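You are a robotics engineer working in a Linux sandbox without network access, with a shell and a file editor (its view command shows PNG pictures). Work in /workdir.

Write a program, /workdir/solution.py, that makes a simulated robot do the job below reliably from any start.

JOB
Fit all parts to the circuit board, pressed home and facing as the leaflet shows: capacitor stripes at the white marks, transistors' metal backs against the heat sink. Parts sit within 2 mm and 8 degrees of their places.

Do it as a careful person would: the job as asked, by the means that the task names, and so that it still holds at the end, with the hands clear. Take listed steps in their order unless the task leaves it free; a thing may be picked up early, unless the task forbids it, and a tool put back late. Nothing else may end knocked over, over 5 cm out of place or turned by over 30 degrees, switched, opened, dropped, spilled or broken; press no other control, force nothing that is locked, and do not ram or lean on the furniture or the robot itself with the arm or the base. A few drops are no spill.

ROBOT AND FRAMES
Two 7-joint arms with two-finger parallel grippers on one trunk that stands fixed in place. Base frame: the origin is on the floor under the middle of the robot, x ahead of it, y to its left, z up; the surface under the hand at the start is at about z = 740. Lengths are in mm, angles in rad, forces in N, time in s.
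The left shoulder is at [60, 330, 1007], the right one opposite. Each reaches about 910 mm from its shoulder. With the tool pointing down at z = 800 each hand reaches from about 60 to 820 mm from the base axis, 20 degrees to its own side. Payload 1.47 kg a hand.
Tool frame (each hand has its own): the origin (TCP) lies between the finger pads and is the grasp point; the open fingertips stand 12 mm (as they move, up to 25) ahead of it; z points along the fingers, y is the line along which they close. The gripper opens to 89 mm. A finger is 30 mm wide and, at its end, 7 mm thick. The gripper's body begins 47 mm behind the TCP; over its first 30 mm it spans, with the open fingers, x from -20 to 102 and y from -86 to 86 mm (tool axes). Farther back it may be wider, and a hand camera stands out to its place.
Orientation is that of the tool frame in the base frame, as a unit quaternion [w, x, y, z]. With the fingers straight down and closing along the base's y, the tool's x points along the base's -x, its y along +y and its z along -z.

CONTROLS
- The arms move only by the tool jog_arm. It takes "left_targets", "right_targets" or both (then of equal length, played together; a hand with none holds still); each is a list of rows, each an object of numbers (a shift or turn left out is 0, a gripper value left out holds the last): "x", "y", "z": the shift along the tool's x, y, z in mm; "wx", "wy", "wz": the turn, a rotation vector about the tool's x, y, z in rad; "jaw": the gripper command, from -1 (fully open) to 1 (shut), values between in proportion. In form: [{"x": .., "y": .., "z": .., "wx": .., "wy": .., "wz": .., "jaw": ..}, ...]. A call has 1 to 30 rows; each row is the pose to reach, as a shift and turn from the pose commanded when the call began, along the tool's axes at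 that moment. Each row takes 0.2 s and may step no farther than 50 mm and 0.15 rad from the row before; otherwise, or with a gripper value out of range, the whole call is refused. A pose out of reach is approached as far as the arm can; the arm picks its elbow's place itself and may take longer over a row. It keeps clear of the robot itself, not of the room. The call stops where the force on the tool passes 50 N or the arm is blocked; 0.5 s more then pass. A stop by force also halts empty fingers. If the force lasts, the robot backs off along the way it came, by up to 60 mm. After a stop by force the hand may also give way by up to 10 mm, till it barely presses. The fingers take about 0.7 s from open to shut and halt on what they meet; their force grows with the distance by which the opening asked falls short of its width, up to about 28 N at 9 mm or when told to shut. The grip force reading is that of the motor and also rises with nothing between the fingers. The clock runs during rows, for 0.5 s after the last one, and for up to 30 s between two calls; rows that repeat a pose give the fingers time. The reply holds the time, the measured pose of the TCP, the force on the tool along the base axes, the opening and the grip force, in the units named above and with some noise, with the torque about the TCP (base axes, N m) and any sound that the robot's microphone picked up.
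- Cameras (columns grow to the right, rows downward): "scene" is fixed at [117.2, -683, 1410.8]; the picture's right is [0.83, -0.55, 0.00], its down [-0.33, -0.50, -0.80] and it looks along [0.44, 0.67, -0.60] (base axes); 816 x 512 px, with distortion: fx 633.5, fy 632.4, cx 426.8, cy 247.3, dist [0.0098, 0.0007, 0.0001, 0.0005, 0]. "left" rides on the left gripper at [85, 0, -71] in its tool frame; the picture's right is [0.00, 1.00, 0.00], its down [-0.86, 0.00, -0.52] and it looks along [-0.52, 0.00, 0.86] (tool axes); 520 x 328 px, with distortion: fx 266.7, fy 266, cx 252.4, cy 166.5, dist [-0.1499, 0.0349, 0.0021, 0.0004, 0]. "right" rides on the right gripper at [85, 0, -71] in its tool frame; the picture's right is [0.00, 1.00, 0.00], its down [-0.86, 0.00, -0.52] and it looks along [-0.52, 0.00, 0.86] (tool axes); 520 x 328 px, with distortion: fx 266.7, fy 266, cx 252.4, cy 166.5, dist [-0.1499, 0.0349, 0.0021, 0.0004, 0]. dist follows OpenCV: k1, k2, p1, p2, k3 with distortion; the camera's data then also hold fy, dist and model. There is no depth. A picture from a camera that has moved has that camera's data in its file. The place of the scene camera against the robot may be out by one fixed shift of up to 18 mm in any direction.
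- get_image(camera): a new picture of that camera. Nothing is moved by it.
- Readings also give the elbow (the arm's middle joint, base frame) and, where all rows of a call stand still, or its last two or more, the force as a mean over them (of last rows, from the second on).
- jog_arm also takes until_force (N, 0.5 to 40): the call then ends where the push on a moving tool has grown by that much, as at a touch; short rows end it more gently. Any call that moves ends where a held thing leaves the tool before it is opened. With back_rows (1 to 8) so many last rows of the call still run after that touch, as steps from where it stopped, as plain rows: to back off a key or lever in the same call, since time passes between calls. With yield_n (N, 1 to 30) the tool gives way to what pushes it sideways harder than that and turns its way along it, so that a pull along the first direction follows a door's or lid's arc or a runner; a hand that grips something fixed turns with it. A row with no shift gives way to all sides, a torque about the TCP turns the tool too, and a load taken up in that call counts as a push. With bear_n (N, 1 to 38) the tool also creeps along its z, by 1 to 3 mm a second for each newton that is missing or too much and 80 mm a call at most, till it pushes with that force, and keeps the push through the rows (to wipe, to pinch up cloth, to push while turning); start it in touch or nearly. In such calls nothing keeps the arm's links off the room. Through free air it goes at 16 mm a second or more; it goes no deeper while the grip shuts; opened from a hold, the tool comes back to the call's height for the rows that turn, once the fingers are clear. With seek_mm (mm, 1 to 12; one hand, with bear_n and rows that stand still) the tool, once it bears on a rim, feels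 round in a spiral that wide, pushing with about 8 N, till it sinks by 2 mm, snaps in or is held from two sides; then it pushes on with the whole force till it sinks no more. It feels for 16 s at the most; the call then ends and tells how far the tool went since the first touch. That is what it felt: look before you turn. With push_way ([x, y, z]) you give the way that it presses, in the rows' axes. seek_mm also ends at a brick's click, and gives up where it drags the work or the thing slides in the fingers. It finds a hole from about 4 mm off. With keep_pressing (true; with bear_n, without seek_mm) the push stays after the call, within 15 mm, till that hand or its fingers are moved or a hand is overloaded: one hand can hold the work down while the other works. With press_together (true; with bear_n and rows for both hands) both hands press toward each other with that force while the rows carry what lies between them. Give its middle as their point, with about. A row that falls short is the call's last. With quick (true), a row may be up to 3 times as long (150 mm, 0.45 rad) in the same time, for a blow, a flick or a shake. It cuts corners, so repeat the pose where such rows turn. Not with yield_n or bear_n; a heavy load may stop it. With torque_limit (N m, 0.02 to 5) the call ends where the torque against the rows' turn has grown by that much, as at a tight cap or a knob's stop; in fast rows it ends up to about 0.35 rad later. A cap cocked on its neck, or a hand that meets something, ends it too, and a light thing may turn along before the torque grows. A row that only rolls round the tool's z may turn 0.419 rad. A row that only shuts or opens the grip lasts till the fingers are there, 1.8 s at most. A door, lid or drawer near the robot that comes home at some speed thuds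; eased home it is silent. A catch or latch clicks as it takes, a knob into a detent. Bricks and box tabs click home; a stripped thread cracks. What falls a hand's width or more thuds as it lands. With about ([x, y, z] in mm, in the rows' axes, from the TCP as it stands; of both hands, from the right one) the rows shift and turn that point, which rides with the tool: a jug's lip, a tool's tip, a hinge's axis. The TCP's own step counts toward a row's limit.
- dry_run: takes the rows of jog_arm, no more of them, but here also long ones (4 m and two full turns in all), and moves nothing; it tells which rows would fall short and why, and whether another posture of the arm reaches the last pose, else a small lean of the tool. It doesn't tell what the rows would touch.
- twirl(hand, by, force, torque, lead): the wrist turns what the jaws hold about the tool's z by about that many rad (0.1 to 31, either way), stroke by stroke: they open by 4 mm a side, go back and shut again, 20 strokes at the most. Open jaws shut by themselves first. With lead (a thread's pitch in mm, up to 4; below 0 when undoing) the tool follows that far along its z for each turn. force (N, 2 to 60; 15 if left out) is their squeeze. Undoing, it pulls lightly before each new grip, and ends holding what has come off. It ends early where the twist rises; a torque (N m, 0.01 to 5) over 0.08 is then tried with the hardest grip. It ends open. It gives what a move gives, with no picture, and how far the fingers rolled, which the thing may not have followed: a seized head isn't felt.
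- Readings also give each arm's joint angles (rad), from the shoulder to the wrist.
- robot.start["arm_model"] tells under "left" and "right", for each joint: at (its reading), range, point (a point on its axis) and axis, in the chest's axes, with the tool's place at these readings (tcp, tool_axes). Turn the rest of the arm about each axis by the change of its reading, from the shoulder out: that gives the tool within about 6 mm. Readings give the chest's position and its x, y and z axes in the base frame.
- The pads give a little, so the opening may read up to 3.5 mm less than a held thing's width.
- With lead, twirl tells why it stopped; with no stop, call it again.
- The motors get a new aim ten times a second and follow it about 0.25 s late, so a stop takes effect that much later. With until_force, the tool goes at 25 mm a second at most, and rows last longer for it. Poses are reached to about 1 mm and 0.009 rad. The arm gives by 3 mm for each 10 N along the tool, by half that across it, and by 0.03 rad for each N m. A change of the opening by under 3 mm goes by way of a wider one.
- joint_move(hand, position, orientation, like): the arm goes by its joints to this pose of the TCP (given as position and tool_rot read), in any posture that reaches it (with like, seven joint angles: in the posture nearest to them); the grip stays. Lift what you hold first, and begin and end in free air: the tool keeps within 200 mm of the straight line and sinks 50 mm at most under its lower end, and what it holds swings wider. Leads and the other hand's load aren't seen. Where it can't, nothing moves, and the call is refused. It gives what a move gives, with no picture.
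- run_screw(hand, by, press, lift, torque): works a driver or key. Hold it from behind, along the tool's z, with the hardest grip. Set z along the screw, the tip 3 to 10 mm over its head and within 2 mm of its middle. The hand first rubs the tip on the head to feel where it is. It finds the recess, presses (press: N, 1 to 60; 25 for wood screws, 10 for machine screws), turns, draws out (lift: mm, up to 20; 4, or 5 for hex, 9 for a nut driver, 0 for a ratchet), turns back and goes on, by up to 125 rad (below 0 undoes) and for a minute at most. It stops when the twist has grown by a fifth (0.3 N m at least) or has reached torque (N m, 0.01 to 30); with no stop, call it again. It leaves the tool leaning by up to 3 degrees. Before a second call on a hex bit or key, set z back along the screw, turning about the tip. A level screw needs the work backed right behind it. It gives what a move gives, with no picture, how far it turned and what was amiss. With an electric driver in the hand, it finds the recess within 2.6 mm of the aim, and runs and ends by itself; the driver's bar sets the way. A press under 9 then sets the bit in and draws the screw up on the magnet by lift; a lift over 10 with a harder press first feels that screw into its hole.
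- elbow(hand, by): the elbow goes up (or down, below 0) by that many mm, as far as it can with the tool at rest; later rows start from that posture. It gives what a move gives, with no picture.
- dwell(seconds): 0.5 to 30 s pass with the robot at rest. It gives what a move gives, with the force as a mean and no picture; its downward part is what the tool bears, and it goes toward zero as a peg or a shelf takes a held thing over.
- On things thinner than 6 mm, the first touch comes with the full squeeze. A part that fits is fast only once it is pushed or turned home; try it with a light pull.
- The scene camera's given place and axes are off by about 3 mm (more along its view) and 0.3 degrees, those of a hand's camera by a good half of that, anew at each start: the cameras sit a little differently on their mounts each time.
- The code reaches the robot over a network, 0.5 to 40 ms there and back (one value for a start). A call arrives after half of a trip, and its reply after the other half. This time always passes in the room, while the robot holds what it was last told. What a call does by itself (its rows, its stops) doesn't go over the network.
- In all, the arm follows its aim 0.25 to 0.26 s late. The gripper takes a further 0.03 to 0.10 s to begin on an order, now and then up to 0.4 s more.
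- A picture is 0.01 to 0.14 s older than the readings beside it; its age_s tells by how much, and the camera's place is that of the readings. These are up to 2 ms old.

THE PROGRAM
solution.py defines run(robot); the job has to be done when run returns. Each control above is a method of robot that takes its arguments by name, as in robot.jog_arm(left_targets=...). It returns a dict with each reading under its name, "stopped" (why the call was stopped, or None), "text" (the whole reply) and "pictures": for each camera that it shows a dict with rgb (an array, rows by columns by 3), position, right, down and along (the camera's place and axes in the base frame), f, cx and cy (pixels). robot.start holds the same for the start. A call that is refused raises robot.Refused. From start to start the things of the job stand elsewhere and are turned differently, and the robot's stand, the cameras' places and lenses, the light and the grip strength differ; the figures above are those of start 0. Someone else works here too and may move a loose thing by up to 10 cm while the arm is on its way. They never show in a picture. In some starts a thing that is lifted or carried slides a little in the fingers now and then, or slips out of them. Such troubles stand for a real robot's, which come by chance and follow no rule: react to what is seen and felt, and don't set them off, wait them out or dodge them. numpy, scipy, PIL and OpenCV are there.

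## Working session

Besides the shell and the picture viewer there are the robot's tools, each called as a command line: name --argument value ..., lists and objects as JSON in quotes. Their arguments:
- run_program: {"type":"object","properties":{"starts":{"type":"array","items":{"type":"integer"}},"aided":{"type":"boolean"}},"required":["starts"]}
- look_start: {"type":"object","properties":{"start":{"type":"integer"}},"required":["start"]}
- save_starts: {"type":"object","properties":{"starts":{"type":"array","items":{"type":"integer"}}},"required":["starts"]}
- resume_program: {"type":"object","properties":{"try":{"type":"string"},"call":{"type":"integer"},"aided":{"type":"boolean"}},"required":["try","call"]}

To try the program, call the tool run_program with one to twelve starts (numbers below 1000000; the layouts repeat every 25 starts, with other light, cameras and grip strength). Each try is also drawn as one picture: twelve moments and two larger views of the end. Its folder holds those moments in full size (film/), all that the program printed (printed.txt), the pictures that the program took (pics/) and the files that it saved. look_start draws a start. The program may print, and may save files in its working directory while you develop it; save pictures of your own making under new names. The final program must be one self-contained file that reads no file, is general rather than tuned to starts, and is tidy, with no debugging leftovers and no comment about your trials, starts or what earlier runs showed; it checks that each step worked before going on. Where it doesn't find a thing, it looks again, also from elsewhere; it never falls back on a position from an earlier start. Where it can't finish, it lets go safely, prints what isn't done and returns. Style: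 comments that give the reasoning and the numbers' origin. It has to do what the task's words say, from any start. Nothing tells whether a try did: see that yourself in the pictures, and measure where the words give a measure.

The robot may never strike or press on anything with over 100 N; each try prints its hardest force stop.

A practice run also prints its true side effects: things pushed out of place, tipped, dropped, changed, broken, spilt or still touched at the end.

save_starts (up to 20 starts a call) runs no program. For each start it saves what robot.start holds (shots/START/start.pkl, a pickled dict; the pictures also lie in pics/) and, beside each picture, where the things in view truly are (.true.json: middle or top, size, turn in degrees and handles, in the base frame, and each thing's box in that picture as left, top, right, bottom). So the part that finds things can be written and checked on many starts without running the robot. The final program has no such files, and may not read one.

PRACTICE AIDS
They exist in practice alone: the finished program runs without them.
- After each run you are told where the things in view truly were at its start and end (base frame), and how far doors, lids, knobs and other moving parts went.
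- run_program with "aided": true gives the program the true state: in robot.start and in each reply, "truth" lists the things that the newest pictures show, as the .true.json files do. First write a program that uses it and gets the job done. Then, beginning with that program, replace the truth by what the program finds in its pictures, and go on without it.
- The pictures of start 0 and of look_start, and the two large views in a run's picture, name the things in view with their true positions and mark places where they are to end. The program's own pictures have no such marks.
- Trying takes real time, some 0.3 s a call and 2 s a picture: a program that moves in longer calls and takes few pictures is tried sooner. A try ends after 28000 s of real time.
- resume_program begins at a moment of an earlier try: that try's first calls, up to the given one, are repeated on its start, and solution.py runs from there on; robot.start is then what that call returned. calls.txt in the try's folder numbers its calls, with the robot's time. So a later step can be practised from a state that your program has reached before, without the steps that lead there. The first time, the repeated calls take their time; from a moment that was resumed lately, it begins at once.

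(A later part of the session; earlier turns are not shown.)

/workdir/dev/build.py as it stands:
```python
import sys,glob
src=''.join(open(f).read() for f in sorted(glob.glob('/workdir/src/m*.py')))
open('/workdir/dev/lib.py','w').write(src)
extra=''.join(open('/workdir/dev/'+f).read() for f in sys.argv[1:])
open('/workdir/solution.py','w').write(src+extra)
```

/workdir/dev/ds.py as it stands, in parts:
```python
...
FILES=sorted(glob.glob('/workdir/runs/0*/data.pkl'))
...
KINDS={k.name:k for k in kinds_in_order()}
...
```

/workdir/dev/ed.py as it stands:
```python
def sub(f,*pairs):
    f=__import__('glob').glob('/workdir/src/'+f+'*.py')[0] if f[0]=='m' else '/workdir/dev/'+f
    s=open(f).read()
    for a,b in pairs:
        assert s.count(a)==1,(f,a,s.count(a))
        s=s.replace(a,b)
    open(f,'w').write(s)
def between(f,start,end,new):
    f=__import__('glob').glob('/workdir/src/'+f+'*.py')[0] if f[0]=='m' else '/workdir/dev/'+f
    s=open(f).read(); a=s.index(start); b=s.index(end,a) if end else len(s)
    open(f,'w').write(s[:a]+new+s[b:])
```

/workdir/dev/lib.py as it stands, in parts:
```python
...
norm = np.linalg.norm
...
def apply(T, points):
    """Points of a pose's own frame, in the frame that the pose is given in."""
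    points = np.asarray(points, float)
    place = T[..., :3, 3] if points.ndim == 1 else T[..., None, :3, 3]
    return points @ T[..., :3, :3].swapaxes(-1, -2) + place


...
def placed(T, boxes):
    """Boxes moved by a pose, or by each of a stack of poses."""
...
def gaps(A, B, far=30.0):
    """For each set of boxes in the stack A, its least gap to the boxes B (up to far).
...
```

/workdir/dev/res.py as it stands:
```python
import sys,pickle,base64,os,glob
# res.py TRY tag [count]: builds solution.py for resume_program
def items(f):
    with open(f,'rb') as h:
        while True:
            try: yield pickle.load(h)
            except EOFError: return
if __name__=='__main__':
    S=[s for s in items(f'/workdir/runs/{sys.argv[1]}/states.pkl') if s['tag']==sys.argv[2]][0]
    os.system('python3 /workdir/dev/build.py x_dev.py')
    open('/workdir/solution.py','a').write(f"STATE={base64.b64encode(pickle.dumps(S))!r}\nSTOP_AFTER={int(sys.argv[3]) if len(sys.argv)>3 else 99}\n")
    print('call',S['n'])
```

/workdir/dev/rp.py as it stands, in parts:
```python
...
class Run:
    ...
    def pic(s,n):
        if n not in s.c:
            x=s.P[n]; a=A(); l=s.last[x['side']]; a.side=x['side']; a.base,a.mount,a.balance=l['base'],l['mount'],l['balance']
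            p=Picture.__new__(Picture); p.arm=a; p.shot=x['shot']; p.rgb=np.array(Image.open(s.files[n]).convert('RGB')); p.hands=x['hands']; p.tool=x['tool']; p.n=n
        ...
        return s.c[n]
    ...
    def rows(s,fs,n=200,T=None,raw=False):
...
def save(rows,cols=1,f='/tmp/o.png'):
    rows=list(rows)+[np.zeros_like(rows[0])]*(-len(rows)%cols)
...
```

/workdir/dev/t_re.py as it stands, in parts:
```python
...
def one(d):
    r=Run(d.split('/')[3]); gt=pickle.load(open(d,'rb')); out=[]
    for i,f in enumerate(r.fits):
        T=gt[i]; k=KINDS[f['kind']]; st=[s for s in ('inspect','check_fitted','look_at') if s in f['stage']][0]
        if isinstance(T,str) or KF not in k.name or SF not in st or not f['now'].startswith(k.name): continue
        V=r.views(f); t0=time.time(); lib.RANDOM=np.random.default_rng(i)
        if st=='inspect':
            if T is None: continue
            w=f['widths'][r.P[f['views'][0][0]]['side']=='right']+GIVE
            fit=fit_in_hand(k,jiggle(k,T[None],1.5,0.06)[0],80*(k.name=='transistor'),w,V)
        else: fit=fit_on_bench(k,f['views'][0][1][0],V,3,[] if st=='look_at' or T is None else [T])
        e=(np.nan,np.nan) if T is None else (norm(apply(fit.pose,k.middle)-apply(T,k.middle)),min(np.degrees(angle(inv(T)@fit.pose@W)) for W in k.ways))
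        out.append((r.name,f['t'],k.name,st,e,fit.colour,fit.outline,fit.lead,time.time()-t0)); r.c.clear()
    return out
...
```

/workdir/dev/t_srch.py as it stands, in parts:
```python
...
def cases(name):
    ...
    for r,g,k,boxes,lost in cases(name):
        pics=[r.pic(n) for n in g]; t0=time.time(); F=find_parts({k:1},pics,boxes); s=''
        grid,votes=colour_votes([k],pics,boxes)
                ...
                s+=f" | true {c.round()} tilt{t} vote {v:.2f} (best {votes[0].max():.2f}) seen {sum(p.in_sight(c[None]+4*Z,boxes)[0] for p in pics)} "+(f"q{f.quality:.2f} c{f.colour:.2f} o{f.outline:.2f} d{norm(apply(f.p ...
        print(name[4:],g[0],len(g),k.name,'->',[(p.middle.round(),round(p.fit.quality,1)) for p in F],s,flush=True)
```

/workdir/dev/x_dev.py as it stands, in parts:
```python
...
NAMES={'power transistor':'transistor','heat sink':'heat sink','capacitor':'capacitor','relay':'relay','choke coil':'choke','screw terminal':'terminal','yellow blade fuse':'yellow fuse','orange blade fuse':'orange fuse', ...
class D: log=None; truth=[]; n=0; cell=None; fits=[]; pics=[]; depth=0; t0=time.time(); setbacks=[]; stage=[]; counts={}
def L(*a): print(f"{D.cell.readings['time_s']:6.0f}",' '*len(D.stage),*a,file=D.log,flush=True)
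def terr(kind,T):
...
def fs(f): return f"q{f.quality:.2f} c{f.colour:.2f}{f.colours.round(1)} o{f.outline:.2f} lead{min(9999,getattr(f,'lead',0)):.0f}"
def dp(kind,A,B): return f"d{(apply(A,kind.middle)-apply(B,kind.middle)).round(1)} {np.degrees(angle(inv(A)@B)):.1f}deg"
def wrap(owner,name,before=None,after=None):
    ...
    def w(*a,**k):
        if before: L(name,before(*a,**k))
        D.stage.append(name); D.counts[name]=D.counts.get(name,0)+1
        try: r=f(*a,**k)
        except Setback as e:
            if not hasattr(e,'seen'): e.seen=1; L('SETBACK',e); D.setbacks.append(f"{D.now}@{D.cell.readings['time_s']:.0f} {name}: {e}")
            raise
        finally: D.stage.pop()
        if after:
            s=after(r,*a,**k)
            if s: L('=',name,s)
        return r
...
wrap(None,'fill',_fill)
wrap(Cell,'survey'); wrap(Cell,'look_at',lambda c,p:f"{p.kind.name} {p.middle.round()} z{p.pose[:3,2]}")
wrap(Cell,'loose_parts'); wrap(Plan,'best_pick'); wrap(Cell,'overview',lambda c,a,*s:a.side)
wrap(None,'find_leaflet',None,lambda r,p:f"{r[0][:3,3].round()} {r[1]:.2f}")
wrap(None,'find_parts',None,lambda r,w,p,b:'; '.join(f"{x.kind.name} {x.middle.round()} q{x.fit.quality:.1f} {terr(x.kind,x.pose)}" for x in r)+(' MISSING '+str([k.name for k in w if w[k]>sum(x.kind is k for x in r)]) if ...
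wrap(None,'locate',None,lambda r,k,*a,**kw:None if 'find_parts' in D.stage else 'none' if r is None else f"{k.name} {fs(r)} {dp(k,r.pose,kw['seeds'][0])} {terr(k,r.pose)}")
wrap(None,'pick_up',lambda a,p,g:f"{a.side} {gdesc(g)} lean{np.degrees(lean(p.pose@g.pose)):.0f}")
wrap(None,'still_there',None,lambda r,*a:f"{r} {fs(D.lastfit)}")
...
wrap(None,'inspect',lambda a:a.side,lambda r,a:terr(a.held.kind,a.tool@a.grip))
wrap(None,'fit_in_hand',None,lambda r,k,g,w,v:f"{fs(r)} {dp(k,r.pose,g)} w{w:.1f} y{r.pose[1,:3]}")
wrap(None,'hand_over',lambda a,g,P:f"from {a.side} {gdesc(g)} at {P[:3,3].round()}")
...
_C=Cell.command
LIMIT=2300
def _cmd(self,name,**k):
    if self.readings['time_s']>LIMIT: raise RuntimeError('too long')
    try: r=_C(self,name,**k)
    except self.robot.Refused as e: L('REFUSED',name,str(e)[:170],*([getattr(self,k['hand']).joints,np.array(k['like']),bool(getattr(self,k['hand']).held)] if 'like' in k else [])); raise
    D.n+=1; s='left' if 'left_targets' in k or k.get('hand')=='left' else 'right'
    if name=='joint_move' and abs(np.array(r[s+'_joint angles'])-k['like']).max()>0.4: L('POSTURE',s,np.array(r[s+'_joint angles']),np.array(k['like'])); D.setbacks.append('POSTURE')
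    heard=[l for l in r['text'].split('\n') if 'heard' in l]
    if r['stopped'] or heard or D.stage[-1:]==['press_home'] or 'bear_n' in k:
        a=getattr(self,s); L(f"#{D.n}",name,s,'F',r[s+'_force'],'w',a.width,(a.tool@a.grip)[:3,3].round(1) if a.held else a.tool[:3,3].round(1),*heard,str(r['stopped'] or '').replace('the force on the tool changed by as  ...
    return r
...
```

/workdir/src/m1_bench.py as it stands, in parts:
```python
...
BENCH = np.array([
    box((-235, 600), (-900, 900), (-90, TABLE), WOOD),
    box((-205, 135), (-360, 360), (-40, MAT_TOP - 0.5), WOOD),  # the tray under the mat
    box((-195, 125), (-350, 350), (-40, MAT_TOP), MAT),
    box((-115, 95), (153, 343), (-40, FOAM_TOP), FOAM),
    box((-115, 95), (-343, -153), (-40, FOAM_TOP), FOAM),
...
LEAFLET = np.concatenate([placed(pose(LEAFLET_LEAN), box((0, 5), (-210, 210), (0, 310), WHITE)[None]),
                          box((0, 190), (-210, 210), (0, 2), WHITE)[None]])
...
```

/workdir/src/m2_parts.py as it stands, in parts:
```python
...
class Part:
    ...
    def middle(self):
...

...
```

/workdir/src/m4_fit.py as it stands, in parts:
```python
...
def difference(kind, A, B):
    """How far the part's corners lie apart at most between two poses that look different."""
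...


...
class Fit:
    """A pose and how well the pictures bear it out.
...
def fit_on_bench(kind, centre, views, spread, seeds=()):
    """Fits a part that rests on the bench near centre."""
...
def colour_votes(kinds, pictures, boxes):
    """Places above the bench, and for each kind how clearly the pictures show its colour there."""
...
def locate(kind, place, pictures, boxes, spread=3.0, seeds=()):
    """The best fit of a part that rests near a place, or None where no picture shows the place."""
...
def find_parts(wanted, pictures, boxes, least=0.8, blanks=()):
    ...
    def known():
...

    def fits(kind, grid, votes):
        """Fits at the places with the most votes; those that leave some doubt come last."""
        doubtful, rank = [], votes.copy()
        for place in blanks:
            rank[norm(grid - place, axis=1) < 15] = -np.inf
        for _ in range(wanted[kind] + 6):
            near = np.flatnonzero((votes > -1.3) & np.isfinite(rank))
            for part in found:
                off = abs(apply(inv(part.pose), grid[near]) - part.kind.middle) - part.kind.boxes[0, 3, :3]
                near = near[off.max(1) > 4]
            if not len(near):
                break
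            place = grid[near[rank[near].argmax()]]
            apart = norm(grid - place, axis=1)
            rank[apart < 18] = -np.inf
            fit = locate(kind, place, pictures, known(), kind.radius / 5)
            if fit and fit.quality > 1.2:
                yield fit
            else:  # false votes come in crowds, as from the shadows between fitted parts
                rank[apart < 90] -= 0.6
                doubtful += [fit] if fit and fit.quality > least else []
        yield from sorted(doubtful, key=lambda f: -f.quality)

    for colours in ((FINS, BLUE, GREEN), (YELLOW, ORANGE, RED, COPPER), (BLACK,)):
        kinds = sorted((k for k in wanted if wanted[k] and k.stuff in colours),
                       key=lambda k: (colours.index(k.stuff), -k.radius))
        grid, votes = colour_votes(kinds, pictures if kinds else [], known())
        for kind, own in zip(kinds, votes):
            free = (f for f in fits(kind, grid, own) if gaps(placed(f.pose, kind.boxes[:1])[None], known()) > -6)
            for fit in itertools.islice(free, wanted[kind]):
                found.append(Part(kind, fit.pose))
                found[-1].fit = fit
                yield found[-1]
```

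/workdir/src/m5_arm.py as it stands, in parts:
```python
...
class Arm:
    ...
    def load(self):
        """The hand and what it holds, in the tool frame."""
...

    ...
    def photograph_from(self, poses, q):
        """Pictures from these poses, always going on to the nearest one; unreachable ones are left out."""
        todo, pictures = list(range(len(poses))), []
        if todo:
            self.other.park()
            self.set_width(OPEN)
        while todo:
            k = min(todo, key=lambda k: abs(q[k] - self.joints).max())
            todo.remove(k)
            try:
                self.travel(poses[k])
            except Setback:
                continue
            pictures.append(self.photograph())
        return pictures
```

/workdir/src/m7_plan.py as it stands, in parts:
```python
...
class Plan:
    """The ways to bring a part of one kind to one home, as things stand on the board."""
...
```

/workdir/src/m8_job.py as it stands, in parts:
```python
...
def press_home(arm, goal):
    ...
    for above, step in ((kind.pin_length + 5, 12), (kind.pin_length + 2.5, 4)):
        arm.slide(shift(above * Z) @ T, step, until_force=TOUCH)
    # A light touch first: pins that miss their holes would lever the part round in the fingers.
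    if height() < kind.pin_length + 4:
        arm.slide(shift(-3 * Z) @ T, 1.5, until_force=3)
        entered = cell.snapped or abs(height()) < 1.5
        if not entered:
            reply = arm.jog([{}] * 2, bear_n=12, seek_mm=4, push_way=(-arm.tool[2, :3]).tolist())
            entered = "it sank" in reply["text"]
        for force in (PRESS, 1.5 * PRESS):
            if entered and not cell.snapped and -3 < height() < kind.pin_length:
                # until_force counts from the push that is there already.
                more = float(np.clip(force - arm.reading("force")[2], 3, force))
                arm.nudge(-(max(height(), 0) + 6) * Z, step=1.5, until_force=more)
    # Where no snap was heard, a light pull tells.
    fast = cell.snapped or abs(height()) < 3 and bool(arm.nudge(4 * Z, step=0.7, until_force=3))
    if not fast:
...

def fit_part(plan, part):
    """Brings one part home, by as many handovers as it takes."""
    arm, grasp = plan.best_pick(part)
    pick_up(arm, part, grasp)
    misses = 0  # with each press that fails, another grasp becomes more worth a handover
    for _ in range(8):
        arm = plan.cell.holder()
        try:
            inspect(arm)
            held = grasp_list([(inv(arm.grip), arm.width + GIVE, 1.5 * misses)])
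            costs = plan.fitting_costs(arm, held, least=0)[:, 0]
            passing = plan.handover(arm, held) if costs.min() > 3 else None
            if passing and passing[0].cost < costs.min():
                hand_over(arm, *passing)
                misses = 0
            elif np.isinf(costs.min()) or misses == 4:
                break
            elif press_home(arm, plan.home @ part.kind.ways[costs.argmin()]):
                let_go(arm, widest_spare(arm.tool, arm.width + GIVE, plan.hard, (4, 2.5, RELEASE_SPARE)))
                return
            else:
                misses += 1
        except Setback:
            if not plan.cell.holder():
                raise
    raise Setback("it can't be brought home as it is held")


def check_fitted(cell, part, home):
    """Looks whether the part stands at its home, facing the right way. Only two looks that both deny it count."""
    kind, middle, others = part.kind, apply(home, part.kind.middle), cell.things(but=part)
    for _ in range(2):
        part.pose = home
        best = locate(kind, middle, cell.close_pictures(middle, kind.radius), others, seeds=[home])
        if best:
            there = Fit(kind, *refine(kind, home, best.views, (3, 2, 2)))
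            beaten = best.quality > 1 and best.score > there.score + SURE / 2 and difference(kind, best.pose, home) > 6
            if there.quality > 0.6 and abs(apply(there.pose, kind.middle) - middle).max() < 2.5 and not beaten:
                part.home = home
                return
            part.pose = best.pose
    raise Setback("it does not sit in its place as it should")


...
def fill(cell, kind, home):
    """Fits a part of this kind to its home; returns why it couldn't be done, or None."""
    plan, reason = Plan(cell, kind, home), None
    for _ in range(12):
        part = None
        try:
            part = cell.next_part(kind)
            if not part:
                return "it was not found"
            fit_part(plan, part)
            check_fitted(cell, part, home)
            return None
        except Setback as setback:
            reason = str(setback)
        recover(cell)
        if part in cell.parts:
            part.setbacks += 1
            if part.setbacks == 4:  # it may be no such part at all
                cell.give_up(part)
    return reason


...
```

```bash
cd /workdir/dev; export OMP_NUM_THREADS=1 OPENBLAS_NUM_THREADS=1; python3 - <<'E'
from ed import *
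sub('m8',('entered = "it sank" in reply["text"]','entered = "it sank" in (reply["stopped"] or "")'),
('''    plan, reason = Plan(cell, kind, home), None
''','''    plan, reason, cell.snapped = Plan(cell, kind, home), None, False
'''),
('''            fit_part(plan, part)
            check_fitted(cell, part, home)
            return None
''','''            # It may have snapped home just as it left the fingers.
            if not cell.snapped or difference(kind, part.pose, home) > 4:
                fit_part(plan, part)
                check_fitted(cell, part, home)
            part.pose = part.home = home
            return None
'''),
('''                part.home = home
                return
            part.pose = best.pose''','''                return
            part.pose = best.pose'''))
sub('x_dev.py',("wrap(Cell,'look_at',lambda c,p:","wrap(Cell,'look_at',lambda c,p,l:"),
("wrap(Cell,'loose_parts');","wrap(Cell,'next_part'); wrap(Cell,'search',lambda c,k,p,l:f'{k.name} {len(p)} pictures {l}'); wrap(Cell,'take_stock',None,lambda r,c,p:' '.join(['MISSING']+[k.name for k in c.kinds if len(k.homes)>sum(x.kind is k for x in c.parts)]));"),
("lambda r,k,g,w,v:","lambda r,k,g,l,w,v:"),
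("LIMIT=2300","LIMIT=4500"),
("wrap(None,'pick_up'","""_FP=find_parts
def find_parts(*a,**k):
    g=_FP(*a,**k)
    while True:
        D.stage.append('find_parts')
        try: x=next(g,None)
        finally: D.stage.pop()
        if x is None: return
        L('found',f"{x.kind.name} {x.middle.round()} q{x.fit.quality:.1f} {terr(x.kind,x.pose)}"); yield x
_R=refine
def refine(kind,T,views,*a,**k):
    r=_R(kind,T,views,*a,**k)
    if D.stage[-1:]==['check_fitted']: L('there',fs(Fit(kind,*r)),dp(kind,r[0],T))
    return r
wrap(None,'pick_up'"""),
("    except self.robot.Refused as e:","""    except Setback:
        D.n+=1; r=self.readings; L(f"#{D.n}",name,'DROP',[g.round() for g in self.gone.values()],[a.width for a in self.arms],str(r['stopped'])[:60]); raise
    except self.robot.Refused as e:"""),
("        if not hasattr(e,'seen')","        if not hasattr(e,'seen')"))
s=open('x_dev.py').read().split('\n'); s=[l for l in s if not l.startswith("wrap(None,'find_parts'")]; open('x_dev.py','w').write('\n'.join(s))
sub('t_srch.py',("F=find_parts({k:1},pics,boxes)","F=list(find_parts({k:3},pics,boxes,0.6))"),("print(name[4:],g[0],len(g),k.name,'->'","print(name[4:],g[0],f'{time.time()-t0:.0f}s',k.name,'->'"),("[(p.middle.round(),round(p.fit.quality,1)) for p in F]","' '.join(f'{p.middle.round().astype(int)}q{p.fit.quality:.1f}' for p in F)"))
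sub('t_re.py',("fit=fit_on_bench(k,f['views'][0][1][0],V,3,[] if st=='look_at' or T is None else [T])","fit=locate(k,f['views'][0][1][0],[r.pic(v[0]) for v in f['views']],f['views'][0][1][2],3,[] if st=='look_at' or T is None else [T])"))
E
python3 build.py x_dev.py; cat t_sur.py; (python3 t_srch.py 016_start22 016_start1 > /tmp/a.txt & python3 t_srch.py 016_start18 016_start17 016_start14 016_start8 > /tmp/b.txt; wait); cat /tmp/a.txt /tmp/b.txt | sed -E 's/ +/ /g; s/\. / /g; s/\.\]/]/g; s/\[ /[/g'
```

```text
from ds import *
import multiprocessing as mp
gt=pickle.load(open('gt.pkl','rb'))
def one(f):
    d=load(f); t0=time.time(); room=np.r_[BENCH,placed(d['leaflet'],LEAFLET)]
    found=find_parts({k:len(k.homes) for k in KINDS.values()},d['sur']+d['cal'][::3],room)
    out=f.split('/')[3][4:]+f' {len(found)} '
    for p in found:
        k=p.kind; c=(k.corners.max(0)+k.corners.min(0))/2
        tr=[np.array(t['centre'])-d['b0'] for t in d['truth'] if NAMES.get(t['name'])==k.name]
        dd=min(norm(apply(p.pose,c)-t) for t in tr)
        if dd>4 or p.fit.quality<1: out+=f'{k.name[:4]} {dd:.0f}mm q{p.fit.quality:.1f}({p.fit.colour:.1f},{p.fit.outline:.2f},{len(p.fit.views)}v){p.middle.round() if dd>15 else ""}; '
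    miss=[k.name for k in KINDS.values() if sum(p.kind is k for p in found)<len(k.homes)]
    return out+f' missing {miss} %.0fs'%(time.time()-t0)
if len(sys.argv)>1:
    import cProfile,pstats; cProfile.run('one(FILES[0])','/tmp/prof'); pstats.Stats('/tmp/prof').sort_stats('tottime').print_stats(12); sys.exit()
with mp.Pool(2) as P:
    for o in P.map(one,FILES,1): print(o)
start22 268 52s heat sink -> | true [7 -188 6] tilt89 vote 2.49 (best 2.49) seen 5 q1.63 c2.69 o0.57 d4
start22 305 40s heat sink -> | true [7 -188 6] tilt89 vote 2.54 (best 2.55) seen 7 q1.72 c2.44 o0.60 d5
start22 341 38s heat sink -> | true [7 -188 6] tilt89 vote 2.47 (best 2.47) seen 4 q1.79 c2.56 o0.63 d4
start22 513 21s capacitor -> [0 -413 -18]q1.7 | true [-1 -410 -17] tilt90 vote 2.48 (best 2.49) seen 4 q1.76 c2.12 o0.61 d3
start22 701 20s relay -> [-134 -300 -7]q1.6 | true [-133 -300 -2] tilt180 vote 0.36 (best 1.14) seen 5 q1.56 c0.74 o0.55 d4
start22 739 26s relay -> [-133 -300 -6]q1.6 | true [-133 -300 -2] tilt180 vote 0.74 (best 0.74) seen 5 q1.62 c0.78 o0.57 d4
start22 791 22s relay -> [-174 -328 -5]q1.8 | true [-177 -328 -5] tilt90 vote 0.22 (best 0.78) seen 4 q1.68 c0.69 o0.59 d4
start22 886 20s relay -> | true [-179 -83 -5] tilt90 vote -0.49 (best 0.59) seen 2 q1.85 c0.67 o0.65 d5
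start22 923 23s relay -> [-184 -83 -5]q1.6 | true [-179 -83 -5] tilt90 vote 1.48 (best 1.48) seen 4 q1.64 c0.72 o0.57 d5
start22 1018 23s choke -> [-107 -385 -22]q1.6 | true [-104 -381 -22] tilt93 vote 2.32 (best 2.33) seen 3 q1.59 c1.70 o0.56 d5
start1 1024 26s logic card -> [-8 227 -3]q1.8 [-8 227 -4]q1.2 [-8 227 -4]q1.2 | true [-5 225 -4] tilt91 vote 1.18 (best 1.49) seen 7 q1.77 c1.66 o0.62 d4
start1 1075 28s logic card -> [-8 227 -4]q1.7 [-8 227 -4]q1.2 | true [-5 225 -4] tilt91 vote 1.17 (best 1.17) seen 3 q1.70 c2.34 o0.60 d4
start18 208 16s transistor -> [40 -18 15]q1.6 [38 19 15]q1.9 [-18 94 2]q1.5 | true [-18 100 2] tilt90 vote 0.32 (best 1.17) seen 6 q1.52 c0.38 o0.58 d6
start18 246 18s transistor -> [37 18 15]q1.3 [37 19 15]q1.4 [-18 94 4]q1.5 | true [-18 100 2] tilt90 vote 0.53 (best 1.44) seen 5 q1.46 c0.45 o0.54 d6
start18 284 17s transistor -> [10 101 13]q0.8 | true [-18 100 2] tilt90 vote -0.29 (best 0.88) seen 2 q1.60 c0.35 o0.61 d6
start18 1153 20s orange fuse -> [-116 24 -15]q1.5 | true [-112 22 -15] tilt87 vote 1.48 (best 1.48) seen 5 q1.52 c2.45 o0.53 d4
start17 853 16s logic card -> [-111 253 -3]q1.5 [-111 253 -3]q1.0 | true [-107 254 -4] tilt91 vote 0.29 (best 0.45) seen 6 q1.51 c1.40 o0.53 d4
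start17 892 12s logic card -> [-111 253 -3]q2.0 | true [-107 254 -4] tilt91 vote -0.21 (best 1.90) seen 3 q1.64 c1.13 o0.61 d4
start17 998 22s logic card -> [23 -219 -4]q1.3 | true [22 -222 -4] tilt91 vote 1.44 (best 1.44) seen 7 q1.29 c1.04 o0.50 d3
start14 564 29s relay -> [-156 -218 -5]q1.4 | true [-156 -213 -5] tilt90 vote -0.13 (best 1.42) seen 6 q1.44 c1.18 o0.50 d5
start14 602 19s relay -> [-156 -217 -5]q1.4 | true [-156 -213 -5] tilt90 vote 1.74 (best 1.74) seen 5 q1.43 c0.98 o0.50 d4
start14 1135 33s logic card -> [-6 -230 -3]q1.2 [-6 -230 -3]q0.8 | true [-1 -231 -4] tilt91 vote 1.06 (best 1.13) seen 9 q1.21 c0.79 o0.53 d5
start14 1173 26s logic card -> [-6 -230 -5]q1.4 [-6 -230 -5]q0.6 | true [-1 -231 -4] tilt91 vote 2.02 (best 2.02) seen 5 q1.38 c1.32 o0.48 d5
start8 250 25s transistor -> [-5 325 7]q1.6 [42 22 15]q1.1 | true [-5 325 1] tilt0 vote 0.08 (best 0.63) seen 5 q1.62 c0.49 o0.59 d6
```

```bash
cd /workdir/dev; export OMP_NUM_THREADS=1 OPENBLAS_NUM_THREADS=1; cat > t11.py <<'E'
from t_srch import *
_L=lib.locate
def loc(k,place,pics,boxes,*a):
    f=_L(k,place,pics,boxes,*a)
    if f: g=gaps(boxes[:,None],placed(f.pose,k.boxes[:1])); print('  ',place.round(),apply(f.pose,k.middle).round(),f'q{f.quality:.2f} c{f.colour:.2f} o{f.outline:.2f}',len(f.views),g.min().round(),boxes[g.argmin(),:3,3].round())
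    return f
lib.locate=loc
for r,g,k,boxes,lost in cases('016_start22'):
    if g[0] in (268,886): print(g[0]); list(find_parts({k:1 if g[0]==268 else 3},[r.pic(n) for n in g],boxes,0.6))
E
python3 t11.py
```

```text
268
   [  20. -164.   11.] [   3. -187.    6.] q1.63 c2.68 o0.57 4 -6.0 [  26. -112.  -18.]
   [  24. -144.    5.] [   3. -187.    6.] q1.63 c2.68 o0.57 4 -6.0 [  26. -112.  -18.]
   [  24. -124.    5.] [   3. -187.    6.] q1.64 c2.69 o0.57 4 -6.0 [  26. -112.  -18.]
   [  32. -128.  -15.] [   3. -187.    6.] q1.62 c2.68 o0.57 4 -6.0 [  26. -112.  -18.]
   [ -24. -236.    4.] [   3. -187.    6.] q1.63 c2.69 o0.57 4 -6.0 [  26. -112.  -18.]
   [ -12. -220.    4.] [   3. -187.    6.] q1.65 c2.69 o0.58 4 -6.0 [  26. -112.  -18.]
   [ -12. -248.   11.] [   3. -187.    6.] q1.63 c2.68 o0.57 4 -6.0 [  26. -112.  -18.]
886
   [136. 340. -26.] [150. 335. -18.] q-2.09 c-3.15 o0.06 3 -2.0 [182.   0. -60.]
   [-100. -380.  -19.] [-100. -391.  -16.] q-1.20 c-2.30 o0.19 4 -17.0 [-102. -397.  -22.]
   [  8. -12.  11.] [ 7.  7. 14.] q0.50 c-0.22 o0.35 1 -19.0 [-2.  0. 16.]
   [124. 360. -26.] [103. 352.  -4.] q-1.61 c-2.72 o0.13 3 -2.0 [-10. 248. -24.]
```

```bash
cd /workdir/dev; export OMP_NUM_THREADS=1 OPENBLAS_NUM_THREADS=1; python3 - <<'E'
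from ed import *
sub('m4',('''        for _ in range(wanted[kind] + 6):
            near''','''        tries = wanted[kind] + 6
        while tries > 0:
            near'''),
('''            if fit and fit.quality > 1.2:
                yield fit
''','''            tries -= 1 if fit else 0.25
            if fit and fit.quality > 1.2:
                yield fit
'''),
('''            free = (f for f in fits(kind, grid, own) if gaps(placed(f.pose, kind.boxes[:1])[None], known()) > -6)
            for fit in itertools.islice(free, wanted[kind]):
''','''            for fit in itertools.islice((f for f in fits(kind, grid, own) if is_free(kind, f.pose)), wanted[kind]):
'''),
('''    def fits(kind, grid, votes):''','''    def is_free(kind, T):
        """Whether a part could be there, beside the known things, whose boxes are on the large side."""
        cores = np.array([kind.boxes[:1], kind.boxes[:1]])
        cores[1, 0, 3, :3] = 0
        return (gaps(placed(T, cores), known()) > (-10, 0.5)).all()

    def fits(kind, grid, votes):'''))
sub('t_sur.py',("found=find_parts({k:len(k.homes) for k in KINDS.values()},d['sur']+d['cal'][::3],room)","found=list(find_parts({k:len(k.homes) for k in KINDS.values()},d['sur']+d['cal'][::3],room))"))
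E
python3 build.py x_dev.py; python3 t11.py;  python3 t_sur.py
```

```text
268
   [  20. -164.   11.] [   3. -187.    6.] q1.63 c2.68 o0.57 4 -6.0 [  26. -112.  -18.]
886
   [136. 340. -26.] [136. 330.  -6.] q-1.99 c-3.01 o0.06 3 -2.0 [-35.   0. -30.]
   [-100. -380.  -19.] [-100. -391.  -16.] q-1.15 c-2.23 o0.19 4 -15.0 [-102. -397.  -22.]
   [  8. -12.  11.] [ 5.  5. 14.] q0.48 c0.03 o0.29 1 -18.0 [-2.  0. 16.]
   [124. 360. -26.] [123. 352.  -5.] q-1.66 c-2.94 o0.16 3 -4.0 [-35.   0. -30.]
   [-184.  -92.   -8.] [-184.  -83.   -4.] q1.85 c0.67 o0.65 2 1.0 [-35.   0. -30.]
   [-108. -540.   -6.] [-117. -588.  -11.] q-0.35 c0.01 o0.00 1 -1.0 [182.   0. -60.]
   [20.  4.  4.] [ 3. -1. 12.] q-0.06 c-1.56 o0.43 1 -23.0 [-2.  0. 16.]
   [  96. -224.  -15.] [  87. -213.    6.] q-1.67 c-2.56 o0.08 2 -4.0 [ -10. -248.  -24.]
start0 15 tran 465mm q1.2(0.9,0.41,4v)[-127. -270.  -14.];  missing [] 40s
start11 15  missing [] 38s
start18 14  missing ['transistor'] 43s
start2 13  missing ['transistor'] 41s
start22 13 tran 85mm q1.3(0.6,0.45,1v)[ 78. 206.   4.];  missing ['transistor'] 55s
start24 12  missing ['transistor'] 58s
start3 13 capa 6mm q1.3(1.4,0.46,4v);  missing ['transistor'] 75s
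start4 13  missing ['transistor'] 51s
start7 14 tran 469mm q1.5(0.6,0.54,4v)[ 142. -265.  -18.];  missing ['transistor'] 53s
start8 12 term 5mm q1.5(2.2,0.52,4v);  missing ['transistor'] 60s
start9 14  missing ['transistor'] 50s
```

```bash
cd /workdir/dev; export OMP_NUM_THREADS=1 OPENBLAS_NUM_THREADS=1; cat > t11.py <<'E'
from rp import *
gt=pickle.load(open('gt.pkl','rb')); rows=[]
for f in FILES[:9]:
    d=load(f); k=KINDS['transistor']
    boxes=np.concatenate([BENCH,placed(d['leaflet'],LEAFLET)]+[placed(gt[f,n],KINDS[NAMES[t['name']]].boxes) for n,(t,ps) in enumerate(d['close']) if ps and 'trans' not in t['name']])
    k1=copy.copy(k); k1.looks=k.looks[:1]; k2=copy.copy(k); k2.looks=k.looks[1:]
    grid,votes=colour_votes([k1,k2],d['sur']+d['cal'][::3],boxes)
    for v in votes:
        print(f.split('/')[3][4:],np.round([v[norm(grid-(-5,y,7),axis=1)<10].max() for y in (181,229,277,325)],1),end=' ')
        v=v.reshape(4,270,135).max(0).T[::-1,::-1]; im=cv2.applyColorMap(np.uint8(np.clip((v+2.5)/4.5,0,1)*255),cv2.COLORMAP_TURBO)[...,::-1]; rows.append(cv2.resize(im,None,fx=1.3,fy=1.3))
    print()
save(rows[:12],4)
E
python3 t11.py
```

```text
start0 [ 0.6  0.7 -0.3  0. ] start0 [-0.1 -0.8 -0.1 -0.3] 
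start11 [ 0.7  0.4  0.5 -0. ] start11 [-0.2 -0.3 -0.2 -0.1] 
start18 [ 1.9 -0.6 -0.   0. ] start18 [-0.4 -0.6 -0.8 -0.8] 
start2 [ 0.6 -0.  -0.7 -0.7] start2 [-0.6 -0.8 -0.6 -0.7] 
start22 [ 1.6 -0.7 -0.5 -0.4] start22 [-0.4 -1.1 -1.3 -1.1] 
start24 [ 0.2 -0.5 -1.2 -1.2] start24 [-0.7 -1.  -0.9 -0.9] 
start3 [ 1.2 -0.2 -0.3 -0.3] start3 [-0.1 -1.  -1.  -1.1] 
start4 [ 0.6  0.1 -0.4 -0.8] start4 [-0.1 -1.2 -1.1 -0.9] 
start7 [ 0.1  0.  -0.4 -0.9] start7 [-0.6 -1.1 -0.9 -0.5] 
```

View /tmp/o.png

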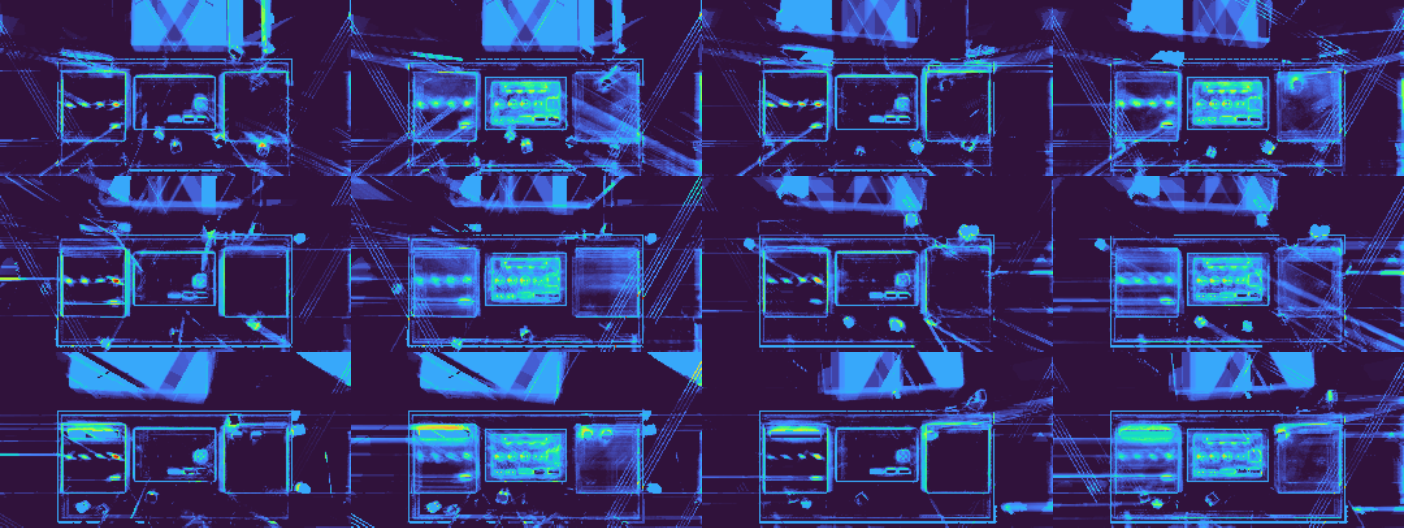

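```bash
cd /workdir && wc -l src/*.py dev/*.py && cat src/m0*.py src/m1*.py
```

```text
   168 src/m0_geometry.py
    63 src/m1_bench.py
   242 src/m2_parts.py
   179 src/m3_picture.py
   409 src/m4_fit.py
   330 src/m5_arm.py
   199 src/m6_cell.py
   251 src/m7_plan.py
   331 src/m8_job.py
    49 dev/ba0.py
    22 dev/ba1.py
    31 dev/ba2.py
    75 dev/base0.py
     5 dev/build.py
    30 dev/cam0.py
    11 dev/crops.py
    43 dev/ds.py
    11 dev/ed.py
    32 dev/gt.py
    38 dev/gt2.py
    21 dev/ins.py
    31 dev/kin0.py
    54 dev/learn.py
    23 dev/learn2.py
    10 dev/lg.py
  2172 dev/lib.py
    11 dev/mont.py
    20 dev/pnp0.py
    12 dev/res.py
    34 dev/rp.py
    23 dev/sock.py
    10 dev/t1.py
    13 dev/t10.py
    12 dev/t11.py
    24 dev/t2.py
    14 dev/t3.py
    33 dev/t4.py
    11 dev/t5.py
    15 dev/t6.py
    11 dev/t7.py
     9 dev/t8.py
    17 dev/t9.py
    17 dev/t_conf.py
    21 dev/t_dbg.py
    23 dev/t_fit.py
    63 dev/t_mock.py
    15 dev/t_np.py
     8 dev/t_np2.py
    17 dev/t_one.py
    40 dev/t_plan.py
    27 dev/t_re.py
    17 dev/t_ref.py
    10 dev/t_sh.py
     9 dev/t_sh2.py
    29 dev/t_srch.py
    18 dev/t_sur.py
    23 dev/tex.py
    42 dev/x_collect.py
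   132 dev/x_dev.py
    36 dev/x_mot.py
    20 dev/x_mot2.py
    17 dev/x_room.py
  5683 total
"""Fits the fourteen loose parts to the controller board, in the leaflet's order.

Each arm first calibrates its camera on the board's solder rings; from then on all is
reckoned in the board's frame (origin in the middle of its top face, x away from the
robot, y to the left, z up; mm and rad). Parts are found by fitting solid models to
several pictures. A part is picked up, measured in the fingers by the other hand's
camera, passed to the other hand if it is held the wrong way for fitting, pressed home
and looked at once more. Sizes and colours were measured in the hand cameras' pictures.
"""
import contextlib
import copy
import functools
import itertools

import cv2
import numpy as np
from scipy.sparse.csgraph import dijkstra
from scipy.spatial.transform import Rotation

cv2.setNumThreads(1)
inv = np.linalg.inv
norm = np.linalg.norm
rad = np.radians
X, Y, Z = np.eye(3)
DOWN = np.diag([-1.0, 1.0, -1.0])  # the tool's axes with the fingers straight down
RANDOM = np.random.default_rng(0)


class Setback(Exception):
    """A step did not work; the part has to be looked for again."""


class NoWay(Setback):
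    """An arm can't get to a pose. Nothing was touched, so another pose may be tried."""


# ---------------------------------------------------------------- geometry

def unit(v):
    v = np.asarray(v, float)
    return v / (norm(v, axis=-1, keepdims=True) + 1e-12)


def cross(a, b):
    """np.cross along the last axis, without its overhead."""
    return a[..., [1, 2, 0]] * b[..., [2, 0, 1]] - a[..., [2, 0, 1]] * b[..., [1, 2, 0]]


def turn(vector):
    """Rotation matrices from rotation vectors."""
    vector = np.array(vector, float)
    return Rotation.from_rotvec(vector.reshape(-1, 3)).as_matrix().reshape(vector.shape + (3,))


def angle(R):
    """By how much rotation matrices (or poses) turn."""
    return np.arccos(np.clip((R[..., 0, 0] + R[..., 1, 1] + R[..., 2, 2] - 1) / 2, -1, 1))


def pose(R=np.eye(3), p=(0, 0, 0)):
    """4 x 4 poses from rotations and positions; either may be a stack."""
    R, p = np.asarray(R, float), np.asarray(p, float)
    T = np.zeros(np.broadcast_shapes(R.shape[:-2], p.shape[:-1]) + (4, 4))
    T[..., :3, :3], T[..., :3, 3], T[..., 3, 3] = R, p, 1
    return T


def shift(p):
    return pose(p=p)


def apply(T, points):
    """Points of a pose's own frame, in the frame that the pose is given in."""
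    points = np.asarray(points, float)
    place = T[..., :3, 3] if points.ndim == 1 else T[..., None, :3, 3]
    return points @ T[..., :3, :3].swapaxes(-1, -2) + place


def facing(z, x):
    """The rotation with this z axis and an x axis as near to x as can be."""
    z = unit(z)
    y = unit(np.cross(z, x))
    return np.stack([np.cross(y, z), y, z], -1)


def compass(azimuth, elevation=0.0):
    azimuth, elevation = np.broadcast_arrays(azimuth, elevation)
    flat = np.cos(elevation)
    return np.stack([flat * np.cos(azimuth), flat * np.sin(azimuth), np.sin(elevation)], -1)


def box(x, y, z, stuff=0):
    """A box from its three ranges: a pose whose last row holds half sizes and a material."""
    ends = np.array([x, y, z], float)
    b = shift(ends.mean(1))
    b[3] = *abs(ends[:, 1] - ends[:, 0]) / 2, stuff
    return b


def placed(T, boxes):
    """Boxes moved by a pose, or by each of a stack of poses."""
    out = np.empty(np.broadcast_shapes(T.shape[:-2] + (1, 4, 4), boxes.shape))
    out[..., :3, :] = T[..., None, :3, :3] @ boxes[..., :3, :]
    out[..., :3, 3] += T[..., None, :3, 3]
    out[..., 3, :] = boxes[..., 3, :]
    return out


def gaps(A, B, far=30.0):
    """For each set of boxes in the stack A, its least gap to the boxes B (up to far).

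    B is one set or a stack like A. The gap is the widest one along the fifteen
    separating axes: never more than the true distance, and below 0 on overlap.
    """
    most = max(1, 100000 // max(1, A.shape[1] * B.shape[-3] + 10))
    if len(A) > most:  # in portions, to keep the memory small
        return np.concatenate([gaps(A[k:k + most], B if B.ndim == 3 else B[k:k + most], far)
                               for k in range(0, len(A), most)])
    least = np.full(len(A), float(far))
    span_a, span_b = ((abs(S[..., :3, :3]) @ S[..., 3, :3, None])[..., 0] for S in (A, B))
    near = True
    for k in range(3):
        apart = abs(A[..., :, None, k, 3] - B[..., None, :, k, 3])
        near = near & (apart - span_a[..., :, None, k] - span_b[..., None, :, k] < far)
    n, i, j = np.nonzero(near)
    a, b = A[n, i], B[j] if B.ndim == 3 else B[n, j]
    C = a[:, :3, :3].swapaxes(1, 2) @ b[:, :3, :3]
    t = (b[:, None, :3, 3] - a[:, None, :3, 3]) @ a[:, :3, :3]
    own, other = np.broadcast_to(np.eye(3), C.shape), C.swapaxes(1, 2)
    crossed = unit(np.cross(own[:, :, None], other[:, None]).reshape(-1, 9, 3) + 1e-7)
    axes = np.concatenate([own, other, crossed], 1)
    wide = (abs(axes @ t.swapaxes(1, 2)) - abs(axes) @ a[:, 3, :3, None]
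            - abs(axes @ C) @ b[:, 3, :3, None])
    np.minimum.at(least, n, wide.max((1, 2)))
    return least


def cast(eye, rays, boxes):
    """How far unit rays from eye go till they meet a box (10 m at most), and that box's material."""
    rays, depth, stuff = np.float32(rays.T), np.full(len(rays), 1e4, np.float32), np.zeros(len(rays), int)
    for b in np.float32(boxes):
        to, reach = b[:3, 3] - np.float32(eye), norm(b[3, :3])
        k = np.flatnonzero(to @ rays > (np.sqrt(to @ to - reach ** 2) if to @ to > reach ** 2 else -np.inf))
        if len(k):
            slope = 1 / (b[:3, :3].T @ rays[:, k] + 1e-9)
            middle, half = (to @ b[:3, :3])[:, None] * slope, b[3, :3, None] * abs(slope)
            enter, leave = (middle - half).max(0), (middle + half).min(0)
            hit = (enter < leave) & (enter > 0) & (enter < depth[k])
            depth[k[hit]], stuff[k[hit]] = enter[hit], b[3, 3]
    return depth, stuff


def gauss_newton(residuals, x, rounds=4):
    for _ in range(rounds):
        r = residuals(x)
        J = np.array([(residuals(x + 1e-3 * e) - r) / 1e-3 for e in np.eye(len(x))]).T
        x = x - np.linalg.lstsq(J, r, rcond=None)[0]
    return x


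def spread_out(features, cost, count, taken=(), enough=1.0):
    """Indices of cheap candidates whose features differ from each other's and from those taken."""
    chosen, taken = [], list(taken)
    for _ in range(min(count, len(cost))):
        apart = np.min([norm(features - t, axis=1) for t in taken] + [np.full(len(cost), enough)], 0)
        chosen.append(int(np.argmax(apart - 0.25 * cost)))
        taken.append(features[chosen[-1]])
    return chosen


# ---------------------------------------------------------------- the bench

(UNKNOWN, WOOD, MAT, FOAM, PCB, STEEL, BLACK, METAL, WHITE, BLUE, GREEN, RED, YELLOW, ORANGE,
 COPPER, GOLD, FINS, PRINT, PIN, FINGER, GILT) = range(21)

TABLE_HEIGHT = 740.0  # in the base frame, from the task
TABLE, MAT_TOP, FOAM_TOP = -30.0, -19.0, -7.0  # heights against the board's top face
FOAM_PADS = [np.array([-10.0, y, FOAM_TOP]) for y in (248, -248)]

BENCH = np.array([
    box((-235, 600), (-900, 900), (-90, TABLE), WOOD),
    box((-205, 135), (-360, 360), (-40, MAT_TOP - 0.5), WOOD),  # the tray under the mat
    box((-195, 125), (-350, 350), (-40, MAT_TOP), MAT),
    box((-115, 95), (153, 343), (-40, FOAM_TOP), FOAM),
    box((-115, 95), (-343, -153), (-40, FOAM_TOP), FOAM),
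    box((-80, 80), (-124, 124), (-40, -0.1), STEEL),  # the fixture
    box((-65, 65), (-105, 105), (-40, 0), PCB),
    *(box(x, (s * 102, s * 121), (-40, 5), STEEL) for x in ((-33, -23), (21, 31)) for s in (1, -1)),  # its clamps
    box((-18, 14), (-98, -66), (-5, 10.5), STEEL),  # the relay's socket
    box((-55.5, -44.5), (-18, 22), (-5, 8.5), WHITE),  # the card's slot
    box((-56.5, -43.5), (-60.5, -27.5), (-5, 10.5), ORANGE),  # the fuse holders
    box((-56.5, -43.5), (-99.5, -66.5), (-5, 10.5), YELLOW)])

ROOM = np.array([
    box((-1500, 600), (625, 700), (-90, 900)), box((430, 600), (-900, 700), (-90, 900)),  # walls
    box((-1500, -440), (575, 700), (200, 900)),  # the hooks of the pegboard beside the left elbow
    box((-350, 600), (-1500, -760), (-90, 280))])  # the things on the next bench

LOOSE_LAYER = box((-235, 300), (-560, 560), (TABLE, 22))[None]  # where a part may be that has not been seen

# The solder rings (x, y, outer radius): heat sink, transistors, capacitors, choke, terminals.
RINGS = np.array([(52, y, 3.0) for y in (64, -64)]
                 + [(38.35, y + d, 2.1) for y in (54, 18, -18, -54) for d in (5.45, 0, -5.45)]
                 + [(-2, y + d, 2.2) for y in (80, 40, 0) for d in (5, -5)]
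                 + [(-2, -40 + d, 2.3) for d in (8, -8)]
                 + [(-52, y + d, 2.3) for y in (84, 48) for d in (6.5, -6.5)])
RING_POINTS = RINGS * [1, 1, 0]

# The leaflet is a sheet 420 wide that leans back by 30 degrees from its foot.
LEAFLET_LEAN = turn(rad(30) * Y)
LEAFLET = np.concatenate([placed(pose(LEAFLET_LEAN), box((0, 5), (-210, 210), (0, 310), WHITE)[None]),
                          box((0, 190), (-210, 210), (0, 2), WHITE)[None]])


def height_map():
    """The bench's height at each whole mm, from -500 to 500 both ways."""
    heights = np.full((1001, 1001), TABLE, np.float32)
    for b in BENCH[1:]:
        (i0, j0), (i1, j1) = (np.int32(500 + b[:2, 3] + s * b[3, :2]) for s in (-1, 1))
        heights[i0:i1, j0:j1] = np.maximum(heights[i0:i1, j0:j1], b[2, 3] + b[3, 2])
    return cv2.erode(heights, np.ones((5, 5), np.uint8))  # steps are known to 2 mm only


HEIGHTS = height_map()
RIMS = cv2.dilate(HEIGHTS, np.ones((19, 19), np.uint8))  # the highest within 7 mm


def support(points, heights=HEIGHTS):
    """The height of the bench under these points."""
    at = np.clip(points[..., :2] + 500, 0, 1000).astype(int)
    return heights[at[..., 0], at[..., 1]]
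```

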